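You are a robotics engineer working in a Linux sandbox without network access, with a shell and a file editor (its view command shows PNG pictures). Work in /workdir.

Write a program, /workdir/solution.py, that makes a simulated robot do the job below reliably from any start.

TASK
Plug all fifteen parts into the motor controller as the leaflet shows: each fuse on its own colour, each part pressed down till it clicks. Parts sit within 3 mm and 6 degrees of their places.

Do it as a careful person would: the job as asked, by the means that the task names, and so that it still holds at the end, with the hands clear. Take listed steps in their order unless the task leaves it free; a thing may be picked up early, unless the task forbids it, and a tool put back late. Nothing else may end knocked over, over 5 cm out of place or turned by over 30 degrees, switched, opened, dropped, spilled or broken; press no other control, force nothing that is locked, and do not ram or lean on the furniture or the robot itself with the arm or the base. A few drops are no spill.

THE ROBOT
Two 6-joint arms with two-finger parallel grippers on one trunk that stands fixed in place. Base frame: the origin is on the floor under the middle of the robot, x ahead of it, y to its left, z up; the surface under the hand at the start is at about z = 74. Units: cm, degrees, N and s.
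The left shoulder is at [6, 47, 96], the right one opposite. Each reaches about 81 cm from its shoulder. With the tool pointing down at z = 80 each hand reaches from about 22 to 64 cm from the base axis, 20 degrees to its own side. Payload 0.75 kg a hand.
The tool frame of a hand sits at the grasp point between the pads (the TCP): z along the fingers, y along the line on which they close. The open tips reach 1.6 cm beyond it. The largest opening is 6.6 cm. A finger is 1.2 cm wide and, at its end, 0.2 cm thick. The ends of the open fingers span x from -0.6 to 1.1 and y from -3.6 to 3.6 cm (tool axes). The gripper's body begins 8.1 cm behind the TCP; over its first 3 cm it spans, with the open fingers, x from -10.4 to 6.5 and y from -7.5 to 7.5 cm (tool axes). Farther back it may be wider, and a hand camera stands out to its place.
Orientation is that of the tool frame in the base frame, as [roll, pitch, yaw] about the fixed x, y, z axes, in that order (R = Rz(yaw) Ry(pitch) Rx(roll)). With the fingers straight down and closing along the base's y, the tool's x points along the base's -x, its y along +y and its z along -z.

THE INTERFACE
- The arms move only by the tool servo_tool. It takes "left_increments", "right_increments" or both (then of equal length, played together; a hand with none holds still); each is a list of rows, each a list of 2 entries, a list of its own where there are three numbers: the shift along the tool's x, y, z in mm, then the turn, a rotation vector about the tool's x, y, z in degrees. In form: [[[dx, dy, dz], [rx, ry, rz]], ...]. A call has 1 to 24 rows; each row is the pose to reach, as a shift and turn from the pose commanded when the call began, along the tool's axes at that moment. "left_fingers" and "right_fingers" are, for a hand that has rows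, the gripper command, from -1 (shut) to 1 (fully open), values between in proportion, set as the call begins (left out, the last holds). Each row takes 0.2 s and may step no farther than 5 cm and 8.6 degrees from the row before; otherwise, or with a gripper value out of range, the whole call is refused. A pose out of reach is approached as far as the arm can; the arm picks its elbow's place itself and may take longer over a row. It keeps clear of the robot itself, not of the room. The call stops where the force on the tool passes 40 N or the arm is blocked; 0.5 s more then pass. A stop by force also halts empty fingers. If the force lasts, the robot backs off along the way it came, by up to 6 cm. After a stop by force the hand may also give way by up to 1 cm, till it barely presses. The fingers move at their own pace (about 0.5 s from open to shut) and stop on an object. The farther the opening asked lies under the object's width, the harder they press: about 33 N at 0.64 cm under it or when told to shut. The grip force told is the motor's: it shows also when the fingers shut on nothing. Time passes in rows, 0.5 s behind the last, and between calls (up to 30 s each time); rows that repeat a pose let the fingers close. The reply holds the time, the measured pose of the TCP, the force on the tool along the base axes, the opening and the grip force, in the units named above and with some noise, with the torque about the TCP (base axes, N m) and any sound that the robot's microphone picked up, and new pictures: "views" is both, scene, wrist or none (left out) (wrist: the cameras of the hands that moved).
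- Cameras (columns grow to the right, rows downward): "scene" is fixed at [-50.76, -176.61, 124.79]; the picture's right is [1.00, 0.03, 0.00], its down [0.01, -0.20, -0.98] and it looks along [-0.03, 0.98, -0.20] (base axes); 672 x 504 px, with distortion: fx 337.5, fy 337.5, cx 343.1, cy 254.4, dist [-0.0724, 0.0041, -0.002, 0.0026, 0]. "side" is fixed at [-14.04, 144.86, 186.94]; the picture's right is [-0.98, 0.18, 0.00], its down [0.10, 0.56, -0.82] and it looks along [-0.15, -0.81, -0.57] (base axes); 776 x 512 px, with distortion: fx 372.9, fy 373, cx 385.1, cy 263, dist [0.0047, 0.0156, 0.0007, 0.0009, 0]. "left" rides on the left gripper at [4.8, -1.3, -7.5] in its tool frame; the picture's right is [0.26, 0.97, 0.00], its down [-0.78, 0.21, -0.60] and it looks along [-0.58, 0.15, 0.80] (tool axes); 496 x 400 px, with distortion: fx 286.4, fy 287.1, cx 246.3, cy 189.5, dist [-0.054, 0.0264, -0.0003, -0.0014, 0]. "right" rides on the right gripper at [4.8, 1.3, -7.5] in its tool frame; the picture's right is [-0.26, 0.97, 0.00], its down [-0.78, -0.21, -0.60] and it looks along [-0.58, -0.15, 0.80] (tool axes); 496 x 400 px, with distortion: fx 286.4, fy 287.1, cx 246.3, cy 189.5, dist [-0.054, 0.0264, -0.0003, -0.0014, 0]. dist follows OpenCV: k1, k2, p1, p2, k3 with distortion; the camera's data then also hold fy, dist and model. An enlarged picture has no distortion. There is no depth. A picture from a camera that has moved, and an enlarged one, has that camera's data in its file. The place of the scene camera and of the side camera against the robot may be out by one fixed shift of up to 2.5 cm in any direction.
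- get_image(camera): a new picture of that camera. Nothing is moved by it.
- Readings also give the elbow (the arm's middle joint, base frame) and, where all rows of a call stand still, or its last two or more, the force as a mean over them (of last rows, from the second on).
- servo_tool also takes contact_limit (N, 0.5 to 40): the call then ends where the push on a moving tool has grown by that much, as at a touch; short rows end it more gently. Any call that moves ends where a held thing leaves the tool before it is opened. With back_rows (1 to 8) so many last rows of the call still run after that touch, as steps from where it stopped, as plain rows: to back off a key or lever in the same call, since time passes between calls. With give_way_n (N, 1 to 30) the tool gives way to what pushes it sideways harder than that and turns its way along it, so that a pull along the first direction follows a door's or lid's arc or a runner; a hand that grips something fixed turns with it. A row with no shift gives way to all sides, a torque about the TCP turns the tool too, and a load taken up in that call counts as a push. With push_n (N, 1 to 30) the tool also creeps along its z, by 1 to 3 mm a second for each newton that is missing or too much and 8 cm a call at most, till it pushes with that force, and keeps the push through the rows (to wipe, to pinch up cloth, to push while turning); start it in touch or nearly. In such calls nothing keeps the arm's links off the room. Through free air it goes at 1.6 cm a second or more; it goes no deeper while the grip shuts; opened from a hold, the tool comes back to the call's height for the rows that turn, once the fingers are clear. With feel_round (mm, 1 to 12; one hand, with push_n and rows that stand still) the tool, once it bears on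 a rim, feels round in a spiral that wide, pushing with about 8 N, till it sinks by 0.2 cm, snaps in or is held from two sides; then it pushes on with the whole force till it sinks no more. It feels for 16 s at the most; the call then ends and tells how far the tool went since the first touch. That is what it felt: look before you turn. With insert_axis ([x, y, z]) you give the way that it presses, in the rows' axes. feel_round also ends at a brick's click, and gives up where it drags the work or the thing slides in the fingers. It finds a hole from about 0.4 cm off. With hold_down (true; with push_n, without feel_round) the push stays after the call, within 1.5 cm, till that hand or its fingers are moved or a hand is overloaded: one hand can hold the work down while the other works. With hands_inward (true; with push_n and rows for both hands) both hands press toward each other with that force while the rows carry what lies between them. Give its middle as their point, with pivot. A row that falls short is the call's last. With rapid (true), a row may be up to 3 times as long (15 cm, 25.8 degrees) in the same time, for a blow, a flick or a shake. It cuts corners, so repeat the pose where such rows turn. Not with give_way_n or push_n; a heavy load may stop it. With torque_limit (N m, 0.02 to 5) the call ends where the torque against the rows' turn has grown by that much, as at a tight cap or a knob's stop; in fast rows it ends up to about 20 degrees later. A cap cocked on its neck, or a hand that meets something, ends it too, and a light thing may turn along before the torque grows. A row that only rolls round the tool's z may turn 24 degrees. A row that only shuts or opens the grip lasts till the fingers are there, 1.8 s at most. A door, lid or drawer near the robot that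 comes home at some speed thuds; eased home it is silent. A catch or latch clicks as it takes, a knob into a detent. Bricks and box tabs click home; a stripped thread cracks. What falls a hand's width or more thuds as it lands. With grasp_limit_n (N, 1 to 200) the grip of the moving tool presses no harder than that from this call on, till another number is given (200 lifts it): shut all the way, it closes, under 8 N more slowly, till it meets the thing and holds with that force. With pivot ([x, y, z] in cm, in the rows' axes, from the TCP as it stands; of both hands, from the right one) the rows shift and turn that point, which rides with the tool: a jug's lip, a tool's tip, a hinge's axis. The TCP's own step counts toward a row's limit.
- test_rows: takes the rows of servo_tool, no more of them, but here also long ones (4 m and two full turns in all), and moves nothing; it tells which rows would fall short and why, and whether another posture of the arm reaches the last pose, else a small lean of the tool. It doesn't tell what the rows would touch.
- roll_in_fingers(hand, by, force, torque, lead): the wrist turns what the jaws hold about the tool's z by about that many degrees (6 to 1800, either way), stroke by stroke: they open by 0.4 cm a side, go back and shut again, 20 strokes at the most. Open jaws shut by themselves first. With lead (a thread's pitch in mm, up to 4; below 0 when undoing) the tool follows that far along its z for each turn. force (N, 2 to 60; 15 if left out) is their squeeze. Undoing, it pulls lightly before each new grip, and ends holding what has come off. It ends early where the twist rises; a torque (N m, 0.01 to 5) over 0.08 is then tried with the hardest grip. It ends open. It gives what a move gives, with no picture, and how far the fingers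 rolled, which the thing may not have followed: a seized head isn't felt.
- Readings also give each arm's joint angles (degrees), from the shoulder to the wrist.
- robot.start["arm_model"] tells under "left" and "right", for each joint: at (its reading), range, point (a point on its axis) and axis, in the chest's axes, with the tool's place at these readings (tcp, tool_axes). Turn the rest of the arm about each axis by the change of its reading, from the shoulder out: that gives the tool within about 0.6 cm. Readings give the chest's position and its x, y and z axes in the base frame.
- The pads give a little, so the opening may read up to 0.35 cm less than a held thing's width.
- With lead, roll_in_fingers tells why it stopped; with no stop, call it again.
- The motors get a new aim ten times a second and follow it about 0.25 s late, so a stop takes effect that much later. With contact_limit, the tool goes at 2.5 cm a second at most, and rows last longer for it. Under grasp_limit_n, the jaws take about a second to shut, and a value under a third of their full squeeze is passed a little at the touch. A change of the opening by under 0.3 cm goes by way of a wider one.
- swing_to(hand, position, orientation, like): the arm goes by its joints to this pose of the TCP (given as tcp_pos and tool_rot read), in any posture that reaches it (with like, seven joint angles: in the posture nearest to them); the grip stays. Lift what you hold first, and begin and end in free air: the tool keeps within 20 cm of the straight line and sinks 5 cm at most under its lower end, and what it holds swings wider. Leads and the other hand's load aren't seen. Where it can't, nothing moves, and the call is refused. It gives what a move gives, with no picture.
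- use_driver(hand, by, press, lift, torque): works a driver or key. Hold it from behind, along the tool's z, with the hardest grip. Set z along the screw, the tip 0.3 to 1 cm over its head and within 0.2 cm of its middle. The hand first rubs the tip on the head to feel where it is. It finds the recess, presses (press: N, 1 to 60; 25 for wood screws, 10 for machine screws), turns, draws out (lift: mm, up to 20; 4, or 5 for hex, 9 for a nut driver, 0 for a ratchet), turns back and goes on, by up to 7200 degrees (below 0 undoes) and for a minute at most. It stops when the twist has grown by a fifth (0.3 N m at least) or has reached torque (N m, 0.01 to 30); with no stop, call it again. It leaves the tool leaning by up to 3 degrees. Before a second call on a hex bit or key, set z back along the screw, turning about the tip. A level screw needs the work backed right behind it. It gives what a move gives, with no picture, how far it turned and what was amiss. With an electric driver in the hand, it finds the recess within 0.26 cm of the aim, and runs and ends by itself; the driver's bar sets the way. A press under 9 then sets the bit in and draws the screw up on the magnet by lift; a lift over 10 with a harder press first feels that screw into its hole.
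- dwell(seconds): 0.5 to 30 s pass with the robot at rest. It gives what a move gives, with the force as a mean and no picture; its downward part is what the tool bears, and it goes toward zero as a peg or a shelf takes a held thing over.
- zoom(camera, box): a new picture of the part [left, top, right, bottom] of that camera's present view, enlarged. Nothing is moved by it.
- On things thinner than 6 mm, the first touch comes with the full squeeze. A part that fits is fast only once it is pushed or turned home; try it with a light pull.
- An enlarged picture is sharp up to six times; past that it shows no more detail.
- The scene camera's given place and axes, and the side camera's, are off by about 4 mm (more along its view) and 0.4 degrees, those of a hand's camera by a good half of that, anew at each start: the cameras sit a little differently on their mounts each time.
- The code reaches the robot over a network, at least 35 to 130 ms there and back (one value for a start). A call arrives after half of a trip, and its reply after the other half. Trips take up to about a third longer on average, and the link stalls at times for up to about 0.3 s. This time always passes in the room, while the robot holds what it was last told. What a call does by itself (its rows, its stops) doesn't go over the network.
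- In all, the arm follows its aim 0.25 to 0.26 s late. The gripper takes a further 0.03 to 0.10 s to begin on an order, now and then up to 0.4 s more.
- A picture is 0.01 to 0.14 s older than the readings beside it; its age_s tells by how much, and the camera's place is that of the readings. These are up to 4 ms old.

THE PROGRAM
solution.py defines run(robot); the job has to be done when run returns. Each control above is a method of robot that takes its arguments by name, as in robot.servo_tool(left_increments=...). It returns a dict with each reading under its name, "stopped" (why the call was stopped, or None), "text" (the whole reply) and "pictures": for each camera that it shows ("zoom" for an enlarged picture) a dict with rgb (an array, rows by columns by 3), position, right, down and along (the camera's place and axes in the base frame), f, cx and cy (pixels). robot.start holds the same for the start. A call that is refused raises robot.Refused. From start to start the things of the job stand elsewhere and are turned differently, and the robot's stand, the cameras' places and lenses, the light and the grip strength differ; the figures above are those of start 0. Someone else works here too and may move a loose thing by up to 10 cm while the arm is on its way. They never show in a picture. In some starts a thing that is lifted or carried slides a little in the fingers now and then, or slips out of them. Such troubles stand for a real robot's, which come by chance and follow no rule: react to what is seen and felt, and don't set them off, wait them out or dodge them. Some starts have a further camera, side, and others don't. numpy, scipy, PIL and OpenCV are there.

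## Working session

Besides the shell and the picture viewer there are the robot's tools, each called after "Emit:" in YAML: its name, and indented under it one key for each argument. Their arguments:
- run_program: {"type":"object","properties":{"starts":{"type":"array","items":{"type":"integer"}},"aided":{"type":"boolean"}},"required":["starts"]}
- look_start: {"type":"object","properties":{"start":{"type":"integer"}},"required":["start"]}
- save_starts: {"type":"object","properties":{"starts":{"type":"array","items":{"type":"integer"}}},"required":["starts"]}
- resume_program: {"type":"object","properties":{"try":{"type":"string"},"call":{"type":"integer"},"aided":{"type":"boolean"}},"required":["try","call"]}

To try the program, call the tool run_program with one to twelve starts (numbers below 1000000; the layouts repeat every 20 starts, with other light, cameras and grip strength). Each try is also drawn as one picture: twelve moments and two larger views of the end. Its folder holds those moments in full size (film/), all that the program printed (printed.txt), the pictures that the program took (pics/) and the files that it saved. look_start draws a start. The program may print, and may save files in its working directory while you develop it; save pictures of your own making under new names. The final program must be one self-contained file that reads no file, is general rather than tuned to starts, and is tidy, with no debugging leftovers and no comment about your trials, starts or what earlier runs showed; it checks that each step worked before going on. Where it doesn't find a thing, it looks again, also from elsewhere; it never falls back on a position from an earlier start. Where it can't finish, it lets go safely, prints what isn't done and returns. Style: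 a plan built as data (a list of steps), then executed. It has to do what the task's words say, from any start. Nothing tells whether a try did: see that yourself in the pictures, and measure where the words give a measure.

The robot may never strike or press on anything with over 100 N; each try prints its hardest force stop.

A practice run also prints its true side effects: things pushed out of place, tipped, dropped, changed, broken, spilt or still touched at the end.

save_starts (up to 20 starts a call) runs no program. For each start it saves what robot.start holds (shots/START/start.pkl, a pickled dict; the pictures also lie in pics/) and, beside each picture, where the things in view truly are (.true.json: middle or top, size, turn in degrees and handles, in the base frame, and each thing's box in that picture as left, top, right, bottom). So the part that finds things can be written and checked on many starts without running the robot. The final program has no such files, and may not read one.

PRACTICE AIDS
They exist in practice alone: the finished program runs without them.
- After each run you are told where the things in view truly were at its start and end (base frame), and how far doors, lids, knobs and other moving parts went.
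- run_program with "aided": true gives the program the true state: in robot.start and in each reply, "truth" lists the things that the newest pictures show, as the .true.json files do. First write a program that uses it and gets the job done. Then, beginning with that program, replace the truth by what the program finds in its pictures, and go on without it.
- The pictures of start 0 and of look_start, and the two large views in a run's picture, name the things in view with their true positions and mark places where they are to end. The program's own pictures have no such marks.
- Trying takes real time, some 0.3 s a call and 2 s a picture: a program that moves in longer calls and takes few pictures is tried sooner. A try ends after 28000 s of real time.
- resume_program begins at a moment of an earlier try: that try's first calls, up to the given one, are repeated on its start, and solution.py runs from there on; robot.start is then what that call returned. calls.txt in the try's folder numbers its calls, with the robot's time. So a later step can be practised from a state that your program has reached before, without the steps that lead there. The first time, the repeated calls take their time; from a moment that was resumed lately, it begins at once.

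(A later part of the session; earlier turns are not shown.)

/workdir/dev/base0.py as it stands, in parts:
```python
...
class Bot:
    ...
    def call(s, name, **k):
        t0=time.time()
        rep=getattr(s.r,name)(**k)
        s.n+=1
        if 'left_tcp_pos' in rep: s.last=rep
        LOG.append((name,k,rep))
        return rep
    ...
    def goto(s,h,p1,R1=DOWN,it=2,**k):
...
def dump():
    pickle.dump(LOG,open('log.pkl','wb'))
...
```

View /workdir/runs/003_start0/film.png

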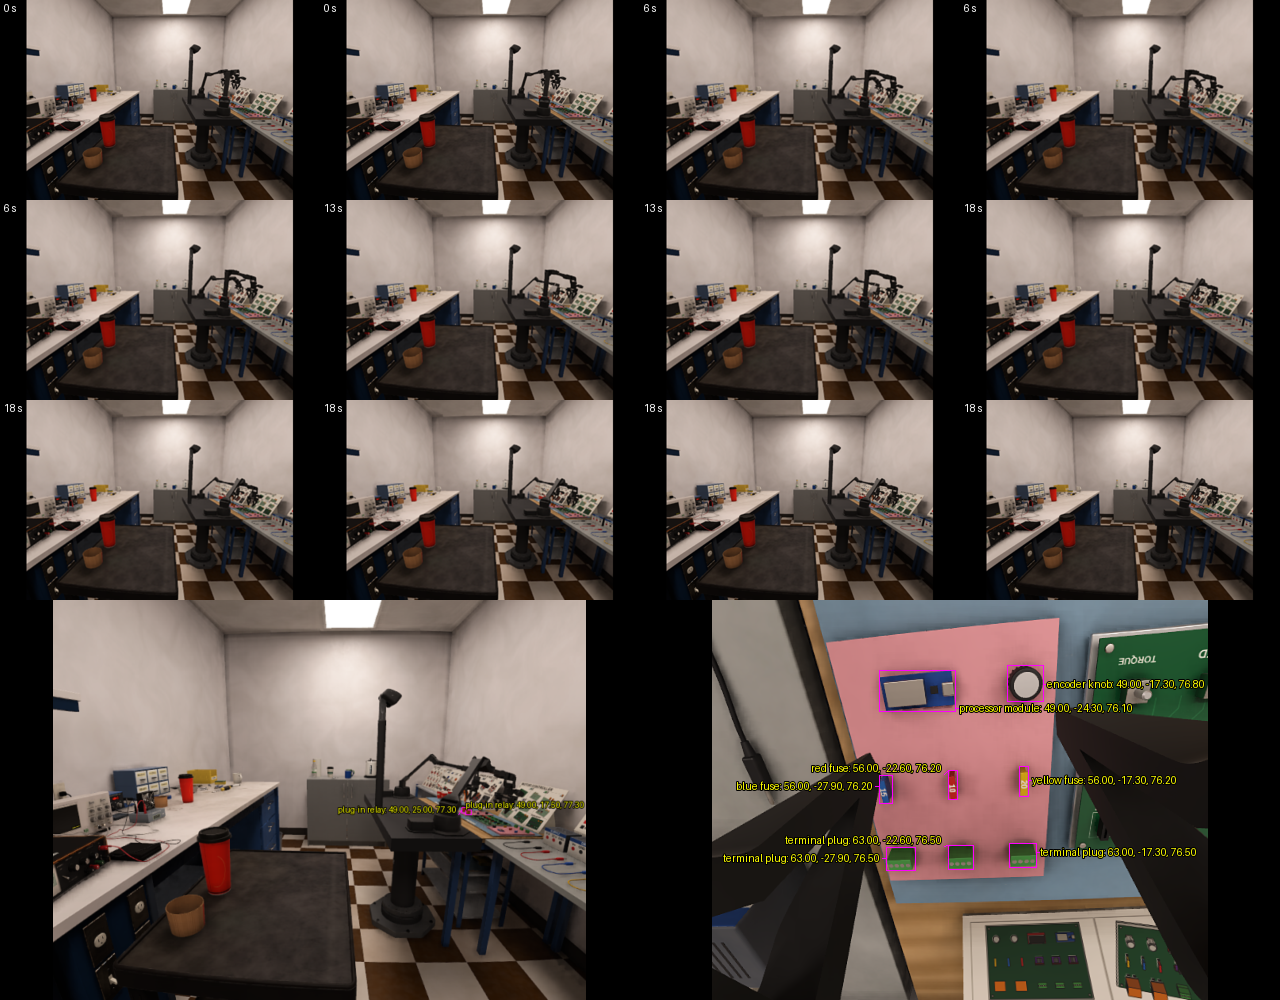

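```bash
cd /workdir/runs/003_start0; python3 -c "
import pickle
L=pickle.load(open('log.pkl','rb'))
for i in (3,8,9): print(L[i][2]['text']); print([k for k in L[i][2]]); print()
"
cat > /workdir/dev/mont.py <<'EOF'
import sys
from PIL import Image, ImageDraw
def mont(files,out,cols=3,rot=False,scale=1.0):
    ims=[Image.open(f).convert('RGB') if isinstance(f,str) else Image.fromarray(f) for f in files]
    if rot: ims=[i.rotate(180) for i in ims]
    if scale!=1: ims=[i.resize((int(i.width*scale),int(i.height*scale)),Image.LANCZOS) for i in ims]
    w=max(i.width for i in ims);h=max(i.height for i in ims)
    W=Image.new('RGB',(w*min(cols,len(ims)),h*((len(ims)+cols-1)//cols)))
    for k,i in enumerate(ims):
        if isinstance(files[k],str): ImageDraw.Draw(i).text((3,3),files[k].split('/')[-1],fill=(255,255,0))
        W.paste(i,(k%cols*w,k//cols*h))
    W.save(out)
if __name__=='__main__':
    a=sys.argv[1:]
    rot='-r' in a
    a=[x for x in a if x!='-r']
    mont(a[2:],'/tmp/m.png',int(a[0]),rot,float(a[1]))
EOF
python3 /workdir/dev/mont.py -r 3 1 pics/00[6-9]*.png pics/013*.png pics/02*.png
```

```text
t: 7.5
left_tcp_pos: [49.99, 3.01, 102.01]
left_tool_rot: [179.7, 35.0, 169.6]
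left_wrist_force: [-13.1, 16.1, -4.7]
left_mean force: [-12.7, 16.2, -4.49]
left_wrist_torque: [0.1, 0.24, 0.09]
left_opening: 6.59
left_grip_force: 0.0
left_joint angles: [52.1, 38.6, 0.0, 46.3, -24.2, 69.5, 45.2]
left_elbow: [20.38, 28.59, 115.71]
right_tcp_pos: [40.02, -35.02, 99.76]
right_tool_rot: [-180.0, -0.2, 180.0]
right_wrist_force: [9.9, 4.2, 1.1]
right_mean force: [10.15, 3.73, 1.12]
right_wrist_torque: [-0.13, 0.14, -0.05]
right_opening: 6.59
right_grip_force: 0.1
right_joint angles: [19.4, 1.6, 0.0, 100.2, 0.1, 78.5, 19.3]
right_elbow: [12.4, -44.8, 125.79]
left joints allow a turn about the tool's z of: [220.0, -130.0]
chest position: [-0.01, -0.0, 95.99]
chest axes: [[1.0, 0.0, 0.0], [0.0, 1.0, 0.0], [0.0, 0.0, 1.0]]
['stopped', 'text', 't', 'left_tcp_pos', 'left_tool_rot', 'left_wrist_force', 'left_mean force', 'left_wrist_torque', 'left_opening', 'left_grip_force', 'left_joint angles', 'left_elbow', 'right_tcp_pos', 'right_tool_rot', 'right_wrist_force', 'right_mean force', 'right_wrist_torque', 'right_opening', 'right_grip_force', 'right_joint angles', 'right_elbow', "left joints allow a turn about the tool's z of", 'chest position', 'chest axes', 'truth', 'pictures']

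t: 9.0
left_tcp_pos: [49.61, 1.8, 100.03]
left_tool_rot: [180.0, 24.5, 170.0]
left_wrist_force: [-6.4, 8.3, -1.4]
left_wrist_torque: [-0.23, -0.31, -0.06]
left_opening: 6.59
left_grip_force: 0.0
left_joint angles: [51.0, 55.1, 0.0, 15.5, -15.7, 90.4, 38.2]
left_elbow: [23.59, 25.21, 108.3]
left hand out of reach, approached as far as the arm can: row 3 (row 3: the arm is stretched; short by 1.2 cm and 5.0 degrees)
right_tcp_pos: [40.01, -35.02, 99.76]
right_tool_rot: [-180.0, -0.2, 180.0]
right_wrist_force: [9.4, 4.1, 1.2]
right_wrist_torque: [-0.11, 0.09, -0.02]
right_opening: 6.59
right_grip_force: 0.1
right_joint angles: [19.3, 1.5, 0.0, 100.2, 0.1, 78.5, 19.3]
right_elbow: [12.4, -44.8, 125.79]
left joints allow a turn about the tool's z of: [210.0, -130.0]
chest position: [-0.01, -0.0, 95.99]
chest axes: [[1.0, 0.0, 0.0], [0.0, 1.0, 0.0], [0.0, 0.0, 1.0]]
['stopped', 'text', 't', 'left_tcp_pos', 'left_tool_rot', 'left_wrist_force', 'left_wrist_torque', 'left_opening', 'left_grip_force', 'left_joint angles', 'left_elbow', 'left hand out of reach, approached as far as the arm can', 'right_tcp_pos', 'right_tool_rot', 'right_wrist_force', 'right_wrist_torque', 'right_opening', 'right_grip_force', 'right_joint angles', 'right_elbow', "left joints allow a turn about the tool's z of", 'chest position', 'chest axes', 'truth', 'pictures']

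t: 9.8
left_tcp_pos: [49.56, 1.75, 100.0]
left_tool_rot: [-179.8, 24.3, 170.0]
left_wrist_force: [-3.8, 3.8, 0.8]
left_wrist_torque: [0.01, -0.08, 0.02]
left_opening: 6.59
left_grip_force: 0.0
left_joint angles: [51.0, 55.3, 0.0, 15.2, -15.5, 90.6, 38.1]
left_elbow: [23.71, 25.2, 108.2]
left hand out of reach, approached as far as the arm can: row 1 (row 1: the arm is stretched; short by 1.1 cm and 5.0 degrees)
right_tcp_pos: [40.01, -35.01, 99.75]
right_tool_rot: [179.9, -0.2, 180.0]
right_wrist_force: [7.9, 4.0, -0.2]
right_wrist_torque: [-0.16, 0.1, -0.02]
right_opening: 6.59
right_grip_force: 0.1
right_joint angles: [19.3, 1.5, 0.0, 100.2, 0.1, 78.5, 19.3]
right_elbow: [12.4, -44.8, 125.79]
left joints allow a turn about the tool's z of: [210.0, -130.0]
chest position: [-0.01, -0.0, 95.99]
chest axes: [[1.0, 0.0, 0.0], [0.0, 1.0, 0.0], [0.0, 0.0, 1.0]]
['stopped', 'text', 't', 'left_tcp_pos', 'left_tool_rot', 'left_wrist_force', 'left_wrist_torque', 'left_opening', 'left_grip_force', 'left_joint angles', 'left_elbow', 'left hand out of reach, approached as far as the arm can', 'right_tcp_pos', 'right_tool_rot', 'right_wrist_force', 'right_wrist_torque', 'right_opening', 'right_grip_force', 'right_joint angles', 'right_elbow', "left joints allow a turn about the tool's z of", 'chest position', 'chest axes', 'truth', 'pictures']
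```

View /tmp/m.png

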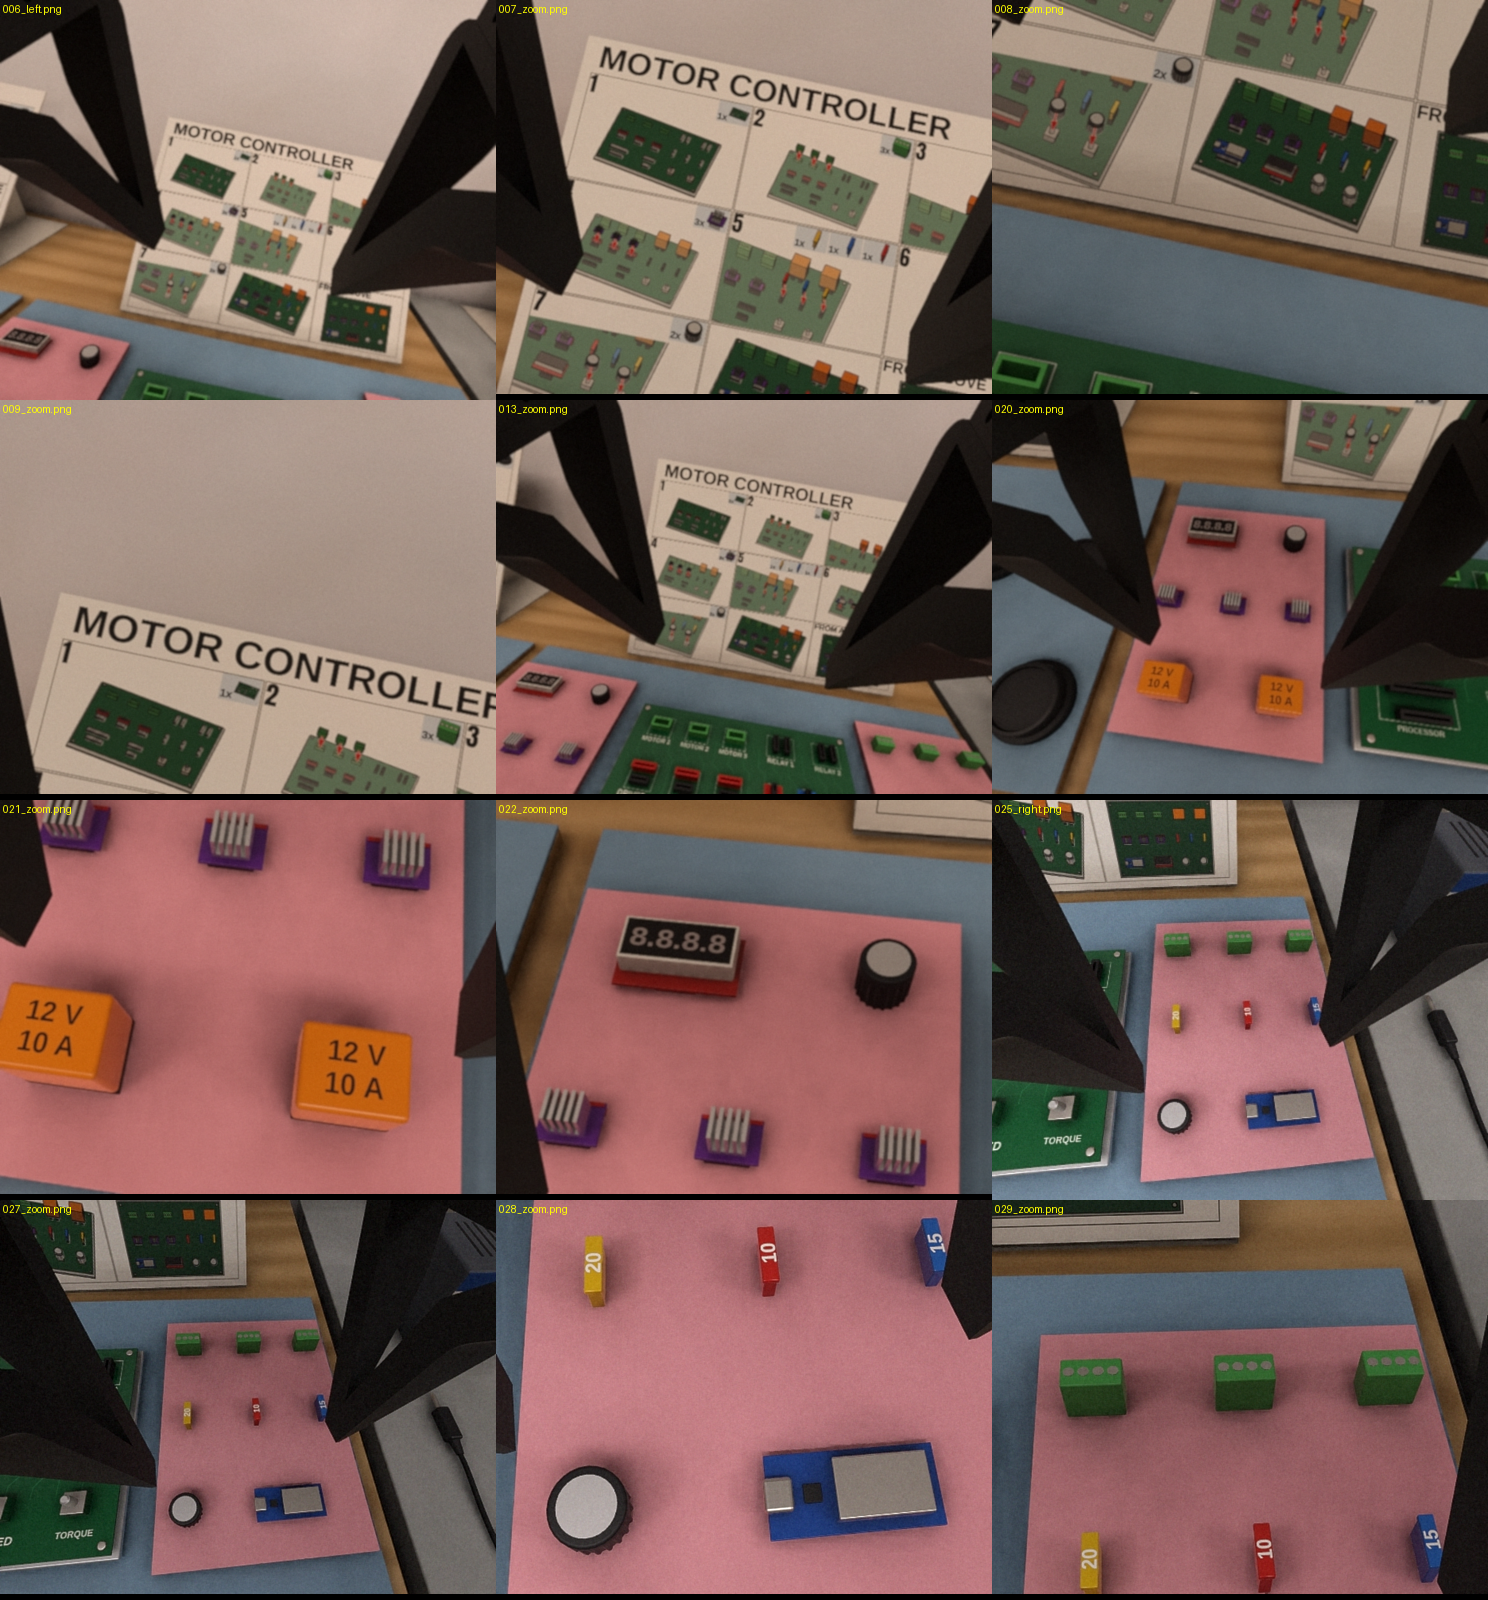

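```bash
cd /workdir; cat > dev/kin.py <<'EOF'
import numpy as np
from scipy.spatial.transform import Rotation as Rot
DOWN = Rot.from_euler('xyz',[180,0,180],degrees=True).as_matrix()
SH={'left':np.array([6,47,96.]),'right':np.array([6,-47,96.])}
L1,L2,L3=30.58,30.0,19.97
def ori(tilt,yaw,spin=0):
    return Rot.from_euler('z',yaw,degrees=True).as_matrix()@Rot.from_euler('y',-tilt,degrees=True).as_matrix()@DOWN@Rot.from_euler('z',spin,degrees=True).as_matrix()
def ik(h,p,R):
    w=np.array(p)-R[:,2]*L3-SH[h]
    r=np.hypot(w[0],w[1]); d=np.linalg.norm(w)
    if d>L1+L2: return 99,0,d
    elbow=180-np.degrees(np.arccos((L1**2+L2**2-d*d)/(2*L1*L2)))
    elev=np.degrees(np.arctan2(w[2],r)+np.arccos((L1**2+d*d-L2**2)/(2*L1*d)))
    return 78.8-elev,elbow,d
if __name__=='__main__':
    print(ik('left',[49.61, 1.8, 100.03],Rot.from_euler('xyz',[180.0, 24.5, 170.0],degrees=True).as_matrix()))
    print(ik('left',[49.99, 3.01, 102.01],Rot.from_euler('xyz',[179.7, 35.0, 169.6],degrees=True).as_matrix()))
    for h,p,t,y in [('right',[44,-3,88],0,10),('right',[46,-8,84],0,10),('right',[51,-8,83],10,10),('right',[56,-8,82],25,10),('right',[50,0,83],30,10),('right',[50,5,83],35,40),('right',[57,2,83],45,40),('left',[44,4,88],0,-10),('left',[47,7,83],0,-10),('left',[53,7,83],15,-10),('left',[58,7,83],30,-10),('left',[50,0,83],30,-10),('left',[52,-3,83],40,-50)]:
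        print(h,p,t,y,np.round(ik(h,p,ori(t,y)),1))
EOF
python3 dev/kin.py
cat dev/base0.py - > solution.py <<'EOF'
def ori(tilt,yaw,spin=0):
    return Rot.from_euler('z',yaw,degrees=True).as_matrix()@Rot.from_euler('y',-tilt,degrees=True).as_matrix()@DOWN@Rot.from_euler('z',spin,degrees=True).as_matrix()
def run(robot):
    b=Bot(robot)
    b.goto('left',[38,35,100],it=1)
    b.goto('right',[38,-35,100],it=1)
    prev='right'
    for h,p,t,y in [('right',[44,-3,88],0,10),('right',[46,-8,84],0,10),('right',[51,-8,83],10,10),('right',[56,-8,82],25,10),('right',[50,0,83],30,10),('right',[50,5,83],35,40),('right',[57,2,83],45,40),('right',[58,-8,96],45,20),('left',[44,4,88],0,-10),('left',[47,7,83],0,-10),('left',[53,7,83],15,-10),('left',[58,7,83],30,-10),('left',[50,0,83],30,-10),('left',[52,-3,83],40,-50)]:
        if h!=prev: b.goto(prev,[38,-35,100],it=1)
        prev=h
        b.goto(h,p,ori(t,y))
        for box in ([0,0,496,400],[150,90,350,250]):
            rep=b.call('zoom',camera=h,box=box)
    dump()
EOF
```

```text
(np.float64(55.21386977493951), np.float64(4.18369427872031), np.float64(60.53963305957532))
(np.float64(38.63337027463515), np.float64(35.110875328815155), np.float64(57.7587847941993))
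right [44, -3, 88] 0 10 [55.7 23.1 59.4]
right [46, -8, 84] 0 10 [49.6 42.7 56.4]
right [51, -8, 83] 10 10 [52.5 39.6 57. ]
right [56, -8, 82] 25 10 [53.  43.6 56.2]
right [50, 0, 83] 30 10 [54.5 40.3 56.9]
right [50, 5, 83] 35 40 [55.7 39.8 57. ]
right [57, 2, 83] 45 40 [57.1 41.5 56.7]
left [44, 4, 88] 0 -10 [52.5 29.2 58.6]
left [47, 7, 83] 0 -10 [54.3 35.5 57.7]
left [53, 7, 83] 15 -10 [54.9 35.7 57.7]
left [58, 7, 83] 30 -10 [55.2 39.  57.1]
left [50, 0, 83] 30 -10 [54.5 40.3 56.9]
left [52, -3, 83] 40 -50 [52.3 48.8 55.2]
```

Emit:
run_program:
  starts: [1]

```text
start 1: the program ran to its end; ended at 57 s after 59 calls; force stops 0; side effects: none; picture: runs/004_start1/film.png
truly, at the start (base frame, cm): processor module middle [49.0, -24.3, 76.1], turned -90.0 degrees; display module middle [63.0, 24.5, 76.2], turned -90.0 degrees; terminal plug middle [63.0, -17.3, 76.5], turned -90.0 degrees; terminal plug middle [63.0, -22.6, 76.5], turned -90.0 degrees; terminal plug middle [63.0, -27.9, 76.5], turned -90.0 degrees; plug-in relay middle [49.0, 25.0, 77.3], turned -90.0 degrees; plug-in relay middle [49.0, 17.5, 77.3], turned -90.0 degrees; encoder knob middle [63.0, 17.0, 76.8], turned -90.0 degrees; encoder knob middle [49.0, -17.3, 76.8], turned -90.0 degrees; cup carrier middle [52.5, 59.5, 76.9], turned -90.0 degrees; red patch lead middle [44.8, -58.8, 74.3]; cup practice board middle [56.0, 61.0, 75.5], turned -90.0 degrees; red patch plug middle [54.9, -63.3, 74.6], turned -90.0 degrees; small black lid middle [47.5, 44.7, 75.8], turned -90.0 degrees; carrier handle middle [66.5, 59.5, 81.1], turned -90.0 degrees; red patch plug middle [54.9, -54.3, 74.6], turned -90.0 degrees
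truly, at the end (base frame, cm): processor module middle [49.0, -24.3, 76.1], turned -90.0 degrees; display module middle [63.0, 24.5, 76.2], turned -90.0 degrees; terminal plug middle [63.0, -17.3, 76.5], turned -90.0 degrees; terminal plug middle [63.0, -22.6, 76.5], turned -90.0 degrees; terminal plug middle [63.0, -27.9, 76.5], turned -90.0 degrees; plug-in relay middle [49.0, 25.0, 77.3], turned -90.0 degrees; plug-in relay middle [49.0, 17.5, 77.3], turned -90.0 degrees; blue fuse middle [56.0, -27.9, 76.2], turned -90.0 degrees; encoder knob middle [63.0, 17.0, 76.8], turned -90.0 degrees; encoder knob middle [49.0, -17.3, 76.8], turned -90.0 degrees; controller main board middle [55.0, -0.5, 76.7], turned -90.0 degrees; controller kit board middle [56.0, -0.5, 75.0], turned -90.0 degrees; black patch lead middle [44.8, -44.3, 74.3]; controller leaflet middle [82.8, 4.9, 87.3], turned -90.0 degrees; black patch plug middle [54.9, -39.8, 74.6], turned -90.0 degrees; black patch plug middle [54.9, -48.8, 74.6], turned -90.0 degrees
[179.7, -0.1, -170.5] F [11.7, 11.4, -4.0] op 6.59 0.0  
8  right t 14.4 [45.95, -7.95, 84.26] [179.6, 0.1, -170.2] F [-2.1, -3.3, -3.9] op 6.59 0.1  
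11  right t 16.0 [51.23, -8.06, 84.31] [179.6, 10.6, -169.9] F [-12.5, -11.3, 1.8] op 6.59 0.0  
12  right t 17.1 [51.17, -7.83, 83.25] [179.6, 10.8, -169.9] F [1.4, 2.4, 4.8] op 6.59 0.0  
15  right t 18.9 [55.69, -7.95, 81.59] [-179.8, 24.3, -169.9] F [-4.4, -3.8, 2.9] op 6.59 0.0  
16  right t 20.0 [55.91, -7.93, 81.67] [-179.9, 25.0, -169.9] F [0.5, -0.8, 2.0] op 6.59 0.0  
19  right t 21.9 [49.92, 0.22, 83.28] [-180.0, 30.2, -169.8] F [-11.9, -15.8, 1.8] op 6.59 0.0  
20  right t 23.3 [50.11, 0.08, 83.12] [179.9, 30.2, -170.2] F [-0.3, -1.9, 2.6] op 6.59 0.1  
23  right t 25.6 [49.91, 4.75, 82.84] [-179.9, 34.6, -140.2] F [-13.0, -15.9, 2.6] op 6.59 0.1  
24  right t 26.8 [49.95, 4.82, 82.96] [-179.7, 34.8, -139.6] F [-12.3, -15.2, 1.6] op 6.59 0.1  
27  right t 28.5 [57.28, 2.07, 82.94] [179.9, 45.3, -140.5] F [-6.5, -6.1, 3.9] op 6.59 0.1  
28  right t 29.7 [57.05, 2.05, 82.61] [179.6, 45.0, -140.4] F [5.7, 6.8, 1.4] op 6.59 0.1  
31  right t 32.2 [57.6, -7.57, 94.94] [-179.4, 43.7, -159.1] F [12.5, 11.7, -3.7] op 6.59 0.1  
32  right t 33.3 [58.02, -8.08, 96.02] [-179.8, 45.1, -160.0] F [14.9, 14.5, -1.6] op 6.59 0.1  
35  right t 36.9 [38.05, -35.26, 100.15] [178.8, 0.7, 179.9] F [2.0, 0.8, -2.6] op 6.59 0.1  
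36  left t 40.2 [44.17, 4.35, 88.05] [179.3, 0.0, 169.9] F [-14.6, 17.0, -1.0] op 6.59 0.1  
37  left t 41.4 [44.14, 4.11, 87.98] [179.5, 0.0, 170.4] F [-11.1, 12.6, 1.1] op 6.59 0.0  
40  left t 43.1 [46.96, 6.64, 83.1] [-179.3, 0.3, 170.2] F [2.2, -1.1, 4.4] op 6.59 0.0  
41  left t 44.3 [46.83, 6.95, 82.75] [179.9, -0.2, 169.8] F [-11.2, 11.8, 1.2] op 6.59 0.1  
44  left t 46.0 [53.11, 6.95, 82.9] [-179.9, 14.8, 169.6] F [-3.2, 1.4, 3.3] op 6.59 0.0  
45  left t 47.2 [52.9, 7.22, 82.46] [179.7, 14.4, 169.9] F [8.3, -7.5, 0.6] op 6.59 0.1  
48  left t 48.9 [57.65, 7.12, 82.54] [179.9, 29.7, 170.0] F [11.2, -10.9, -1.1] op 6.59 0.1  
49  left t 50.1 [57.95, 6.92, 83.25] [179.9, 30.2, 169.9] F [-7.8, 6.9, -2.2] op 6.59 0.0  
52  left t 52.0 [50.32, -0.21, 83.66] [-179.9, 30.6, 170.1] F [-11.1, 14.9, 0.6] op 6.59 0.2  
53  left t 53.2 [50.17, -0.06, 83.15] [-179.9, 30.4, 170.1] F [2.7, -3.4, 2.1] op 6.59 0.1  
56  left t 55.7 [51.64, -2.73, 81.59] [180.0, 38.7, 130.2] F [5.6, -6.6, -2.9] op 6.59 0.2  
57  left t 56.9 [51.71, -2.83, 81.94] [-179.5, 39.0, 130.4] F [1.3, -3.5, -7.4] op 6.59 0.1
```

```bash
cd /workdir/runs/004_start1; F=($(ls pics/*zoom.png)); python3 /workdir/dev/mont.py -r 4 1 ${F[@]:0:16}; cp /tmp/m.png /tmp/m2.png;  python3 /workdir/dev/mont.py -r 4 1 ${F[@]:16:12}
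```

```text
(no output)
```

View /tmp/m2.png

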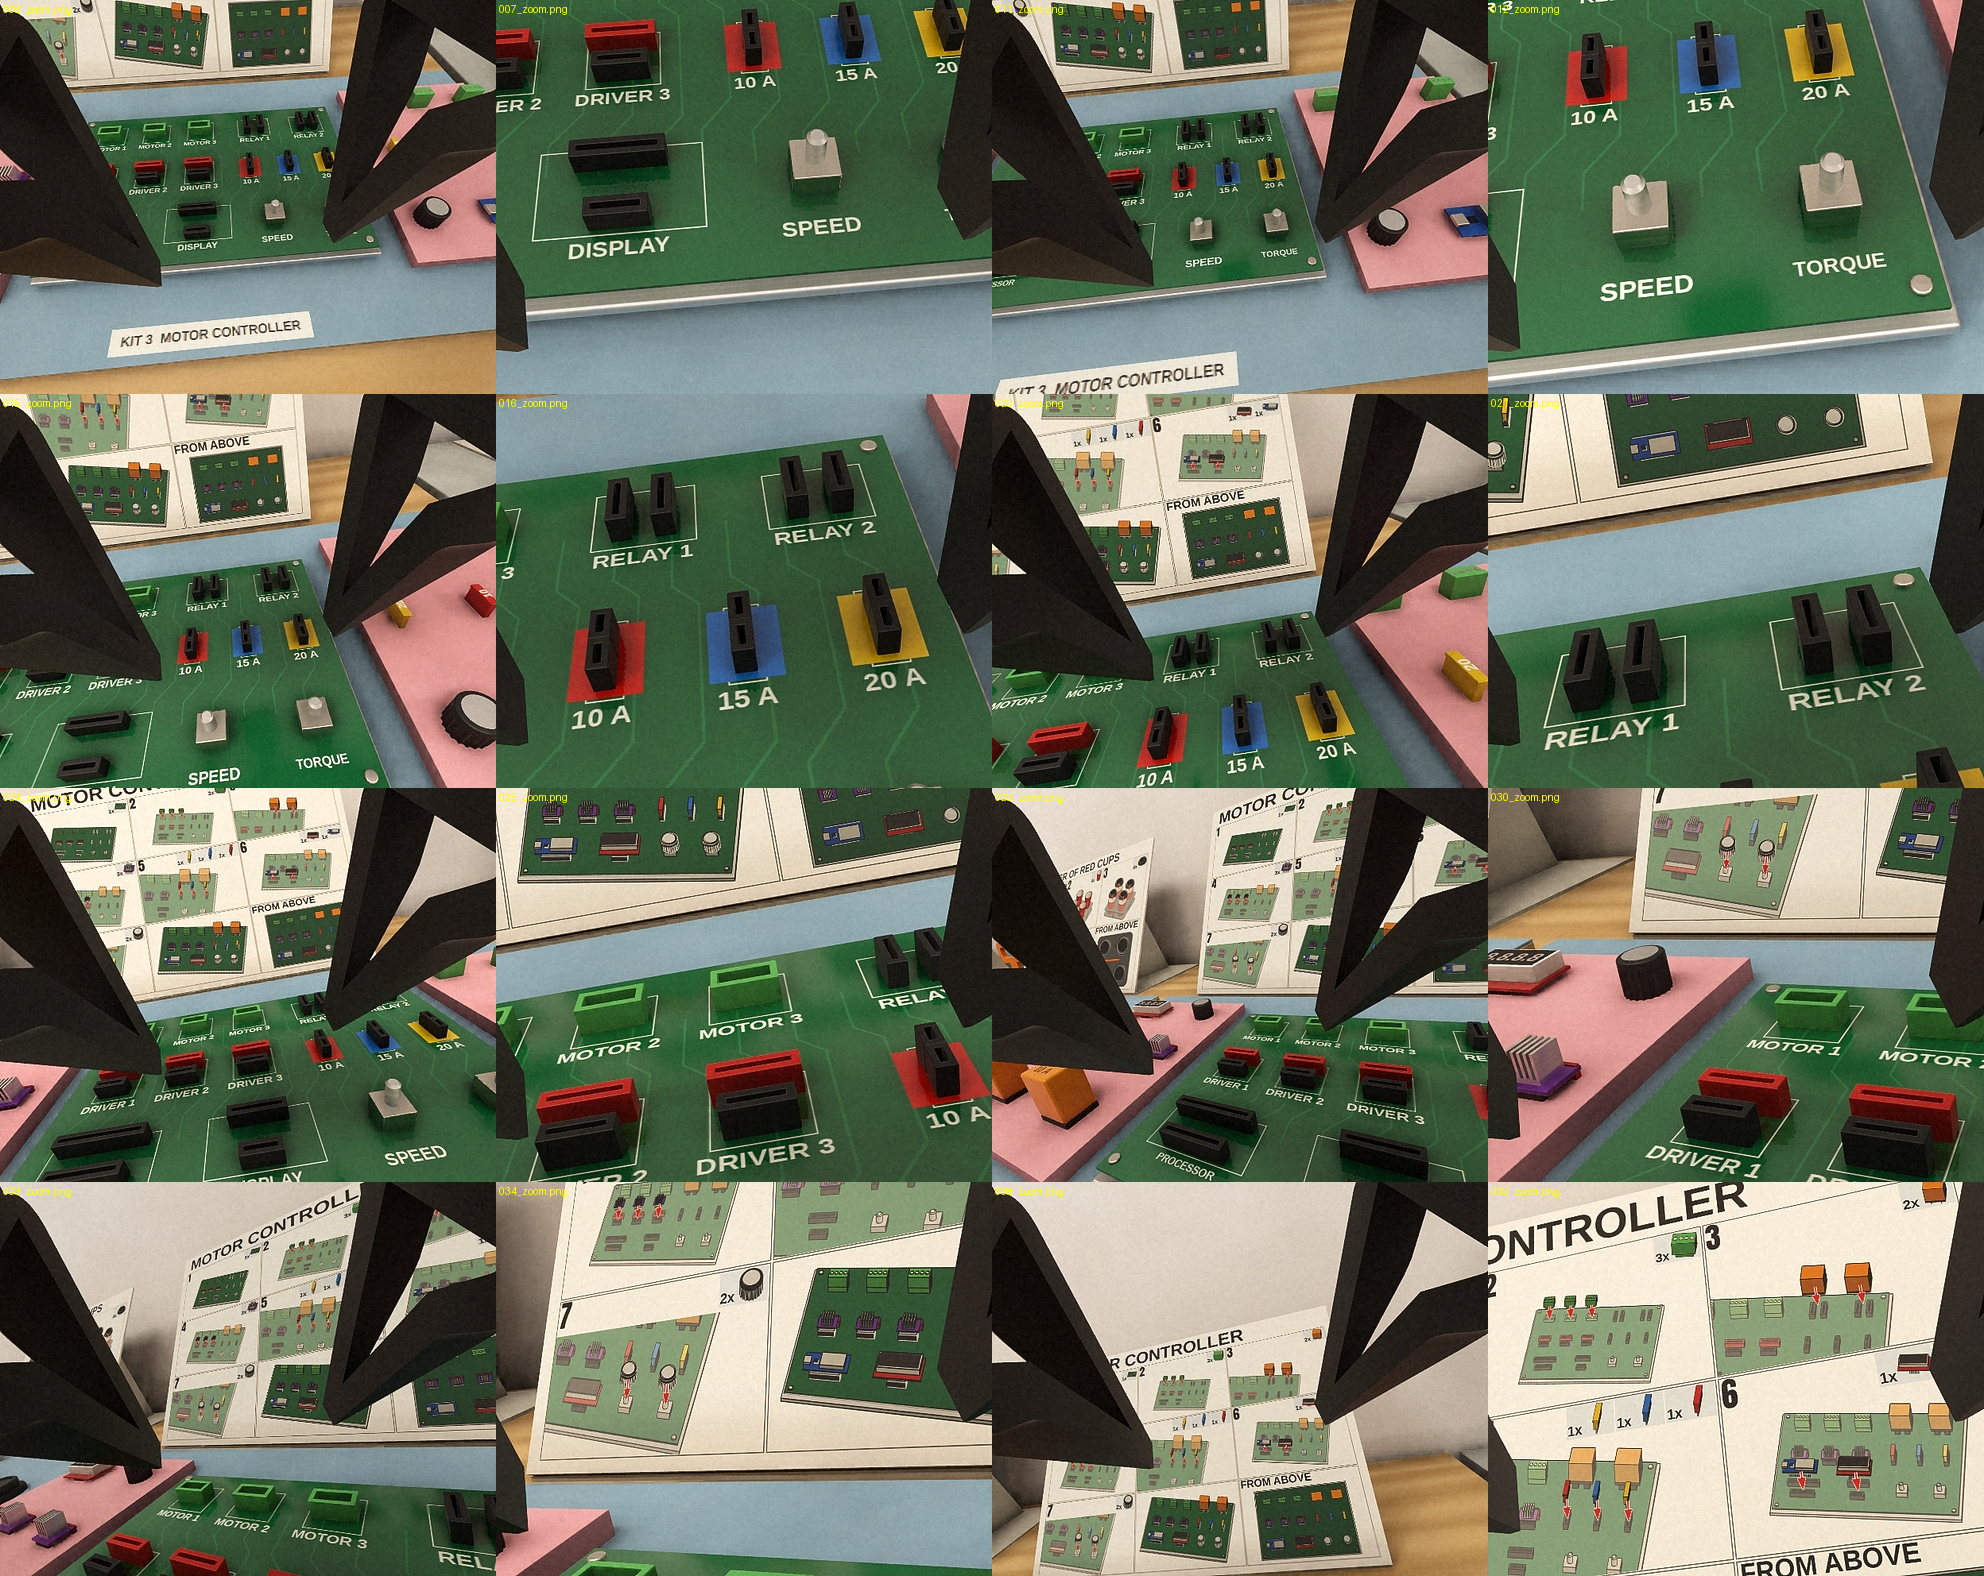

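View /tmp/m.png

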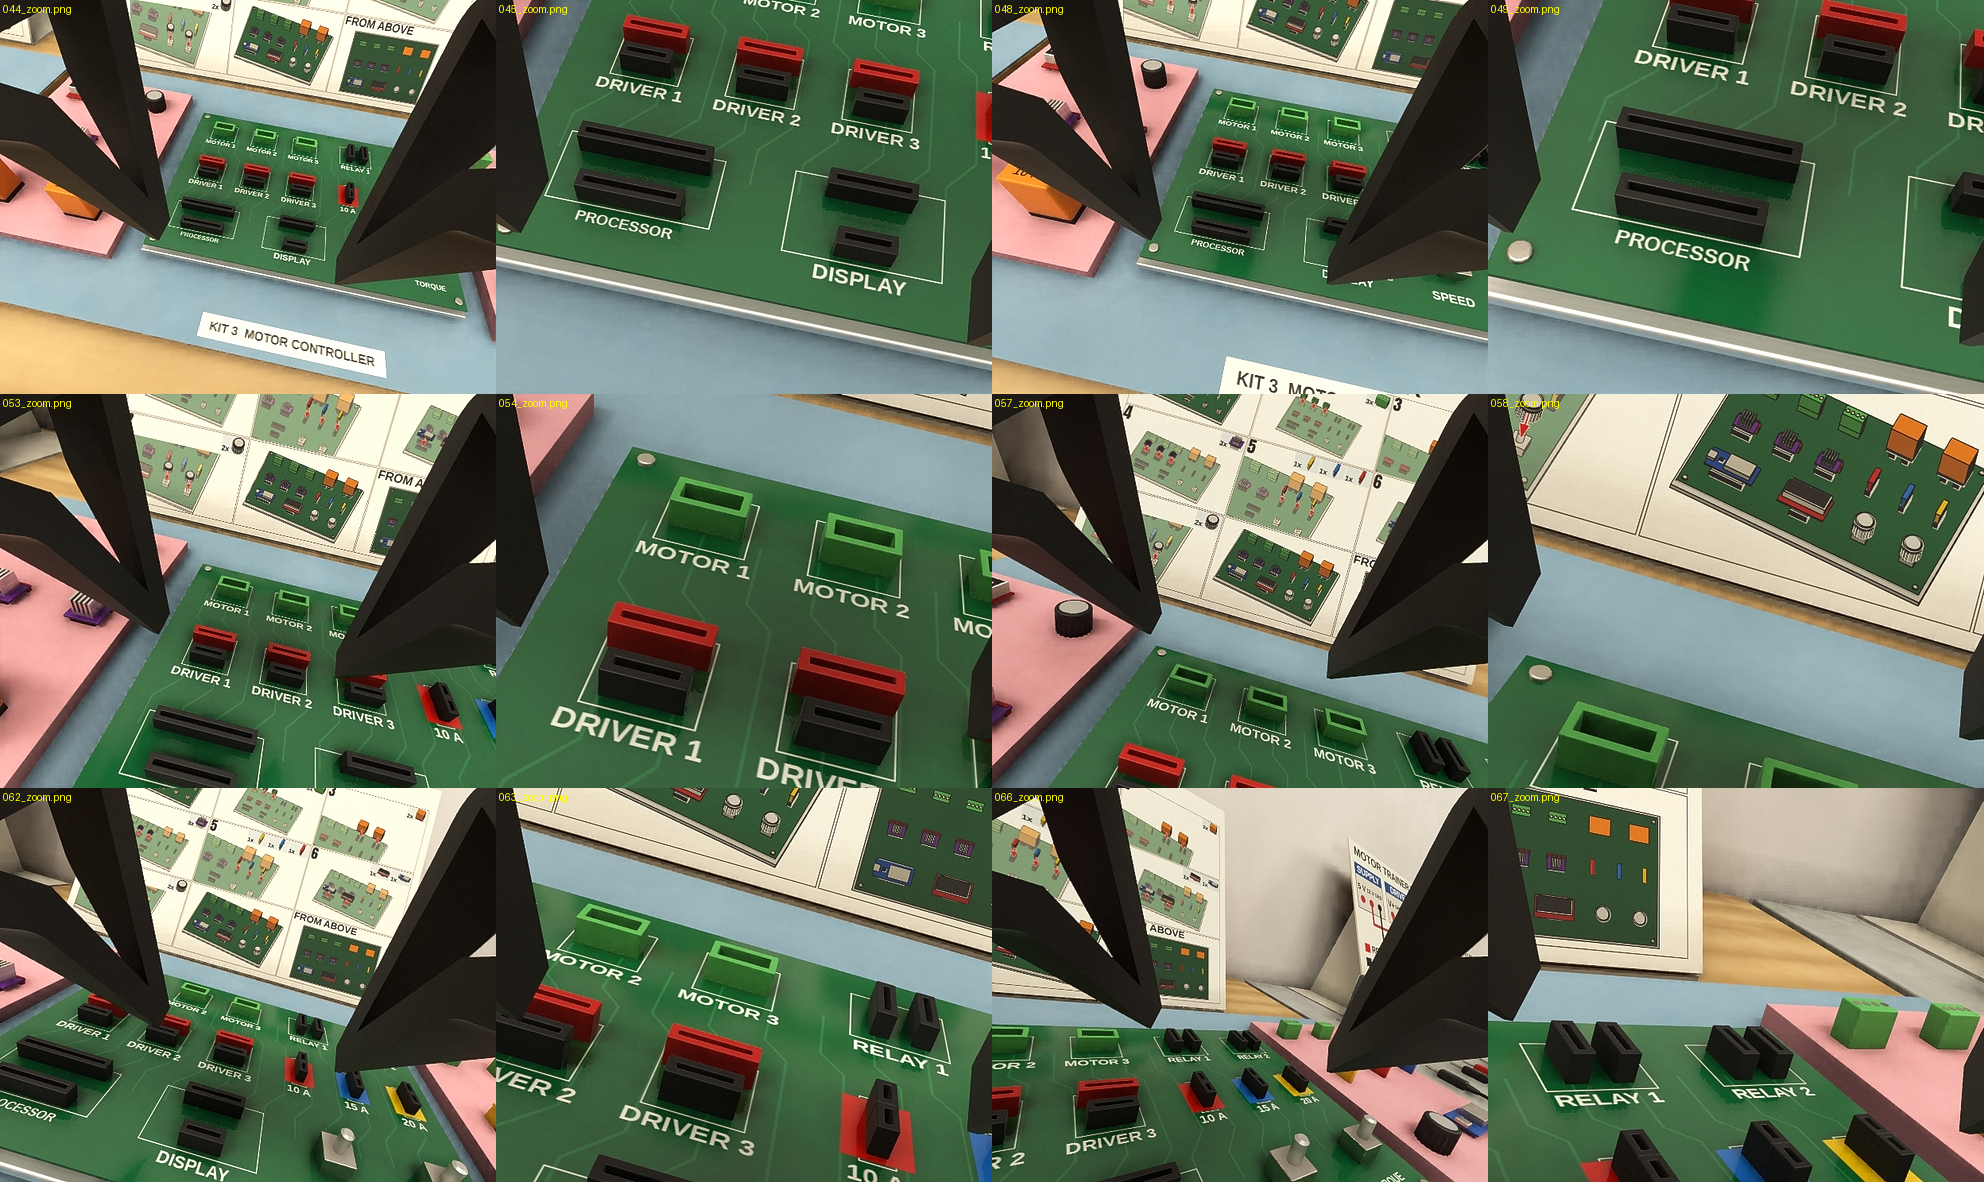

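```bash
cd /workdir; cat > dev/geo.py <<'EOF'
import numpy as np, cv2, pickle
from scipy.spatial.transform import Rotation as Rot
from scipy.optimize import least_squares
class Cam:
    def __init__(s,pic):
        R=np.stack([pic['right'],pic['down'],pic['along']],1)
        u,_,vt=np.linalg.svd(R); s.R=u@vt; s.p=np.array(pic['position'],float)
        s.R0=s.R.copy(); s.p0=s.p.copy()
        s.f=pic['f']; s.c=np.array([pic['cx'],pic['cy']]); s.rgb=pic['rgb']
    def proj(s,P,R=None,p=None):
        R=s.R if R is None else R; p=s.p if p is None else p
        q=(np.asarray(P,float)-p)@R
        return q[...,:2]/q[...,2:]*s.f+s.c
    def ray(s,uv):
        uv=np.asarray(uv,float); d=np.concatenate([(uv-s.c)/s.f,np.ones(uv.shape[:-1]+(1,))],-1)
        return d@s.R.T
    def onz(s,uv,z):
        d=s.ray(uv); return s.p+d*((z-s.p[2])/d[...,2:])
    def pnp(s,P,uv,w=1e-2):
        def f(x):
            R=Rot.from_rotvec(x[:3]).as_matrix()@s.R
            return np.r_[(s.proj(P,R,s.p+x[3:])-uv).ravel(),w*x[:3]*20,w*x[3:]]
        r=least_squares(f,np.zeros(6)); x=r.x
        s.R=Rot.from_rotvec(x[:3]).as_matrix()@s.R; s.p=s.p+x[3:]
        return r.fun
    def err(s):
        return np.round(Rot.from_matrix(s.R@s.R0.T).as_rotvec(degrees=True),2),np.round(s.p-s.p0,2)
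    def unrot(s,uv):
        h,w=s.rgb.shape[:2]; return np.array([w-1,h-1])-np.asarray(uv,float)
    def ortho(s,x0,x1,y0,y1,z,k):
        X,Y=np.meshgrid(x1-np.arange(int((x1-x0)*k))/k,y1-np.arange(int((y1-y0)*k))/k,indexing='ij')
        P=np.stack([X,Y,np.full_like(X,z)],-1)
        uv=s.proj(P).astype(np.float32)
        uv[((P-s.p)@s.R[:,2])<1]=-10
        return cv2.remap(s.rgb,uv[...,0],uv[...,1],cv2.INTER_CUBIC)
def load(run):
    L=pickle.load(open(f'/workdir/runs/{run}/log.pkl','rb')); out=[]; last=None
    for i,(n,k,r) in enumerate(L):
        if 'left_tcp_pos' in r: last=r
        if n=='zoom':
            c=Cam(r['pictures']['zoom']); c.hand=k['camera']; c.box=k['box']; c.read=last; c.i=i+1; out.append(c)
    return out
EOF
cat > /tmp/a.py <<'EOF'
import sys; sys.path.insert(0,'/workdir/dev')
from geo import *
C=load('004_start1')
c=C[16]; print(c.f,c.c,c.rgb.shape)
print(c.pnp([[63.5,12,75.9],[46.5,12,75.9],[46.5,-13,75.9]],c.unrot([[205,113],[141,245],[466,312]])), c.err())
o=c.ortho(45,65,-15,14,75.9,60)
for x in range(45,66): cv2.line(o,(0,(65-x)*60),(20,(65-x)*60),(255,255,0)); cv2.putText(o,str(x),(22,(65-x)*60+4),0,.4,(255,255,0))
for y in range(-15,15): cv2.line(o,((14-y)*60,0),((14-y)*60,20),(255,255,0)); cv2.putText(o,str(y),((14-y)*60-8,32),0,.4,(255,255,0))
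cv2.imwrite('/tmp/m.png',o[...,::-1])
EOF
python3 /tmp/a.py
```

```text
275.2 [245.3 186.7] (394, 496, 3)
[ 0.71965915 -0.22457341 -0.42871651  0.47365266 -0.08298993 -0.2360477
  0.01724076  0.02137325  0.0322952   0.00749107 -0.05539966  0.01527563] (array([4.94, 6.12, 9.25]), array([ 0.75, -5.54,  1.53]))
```

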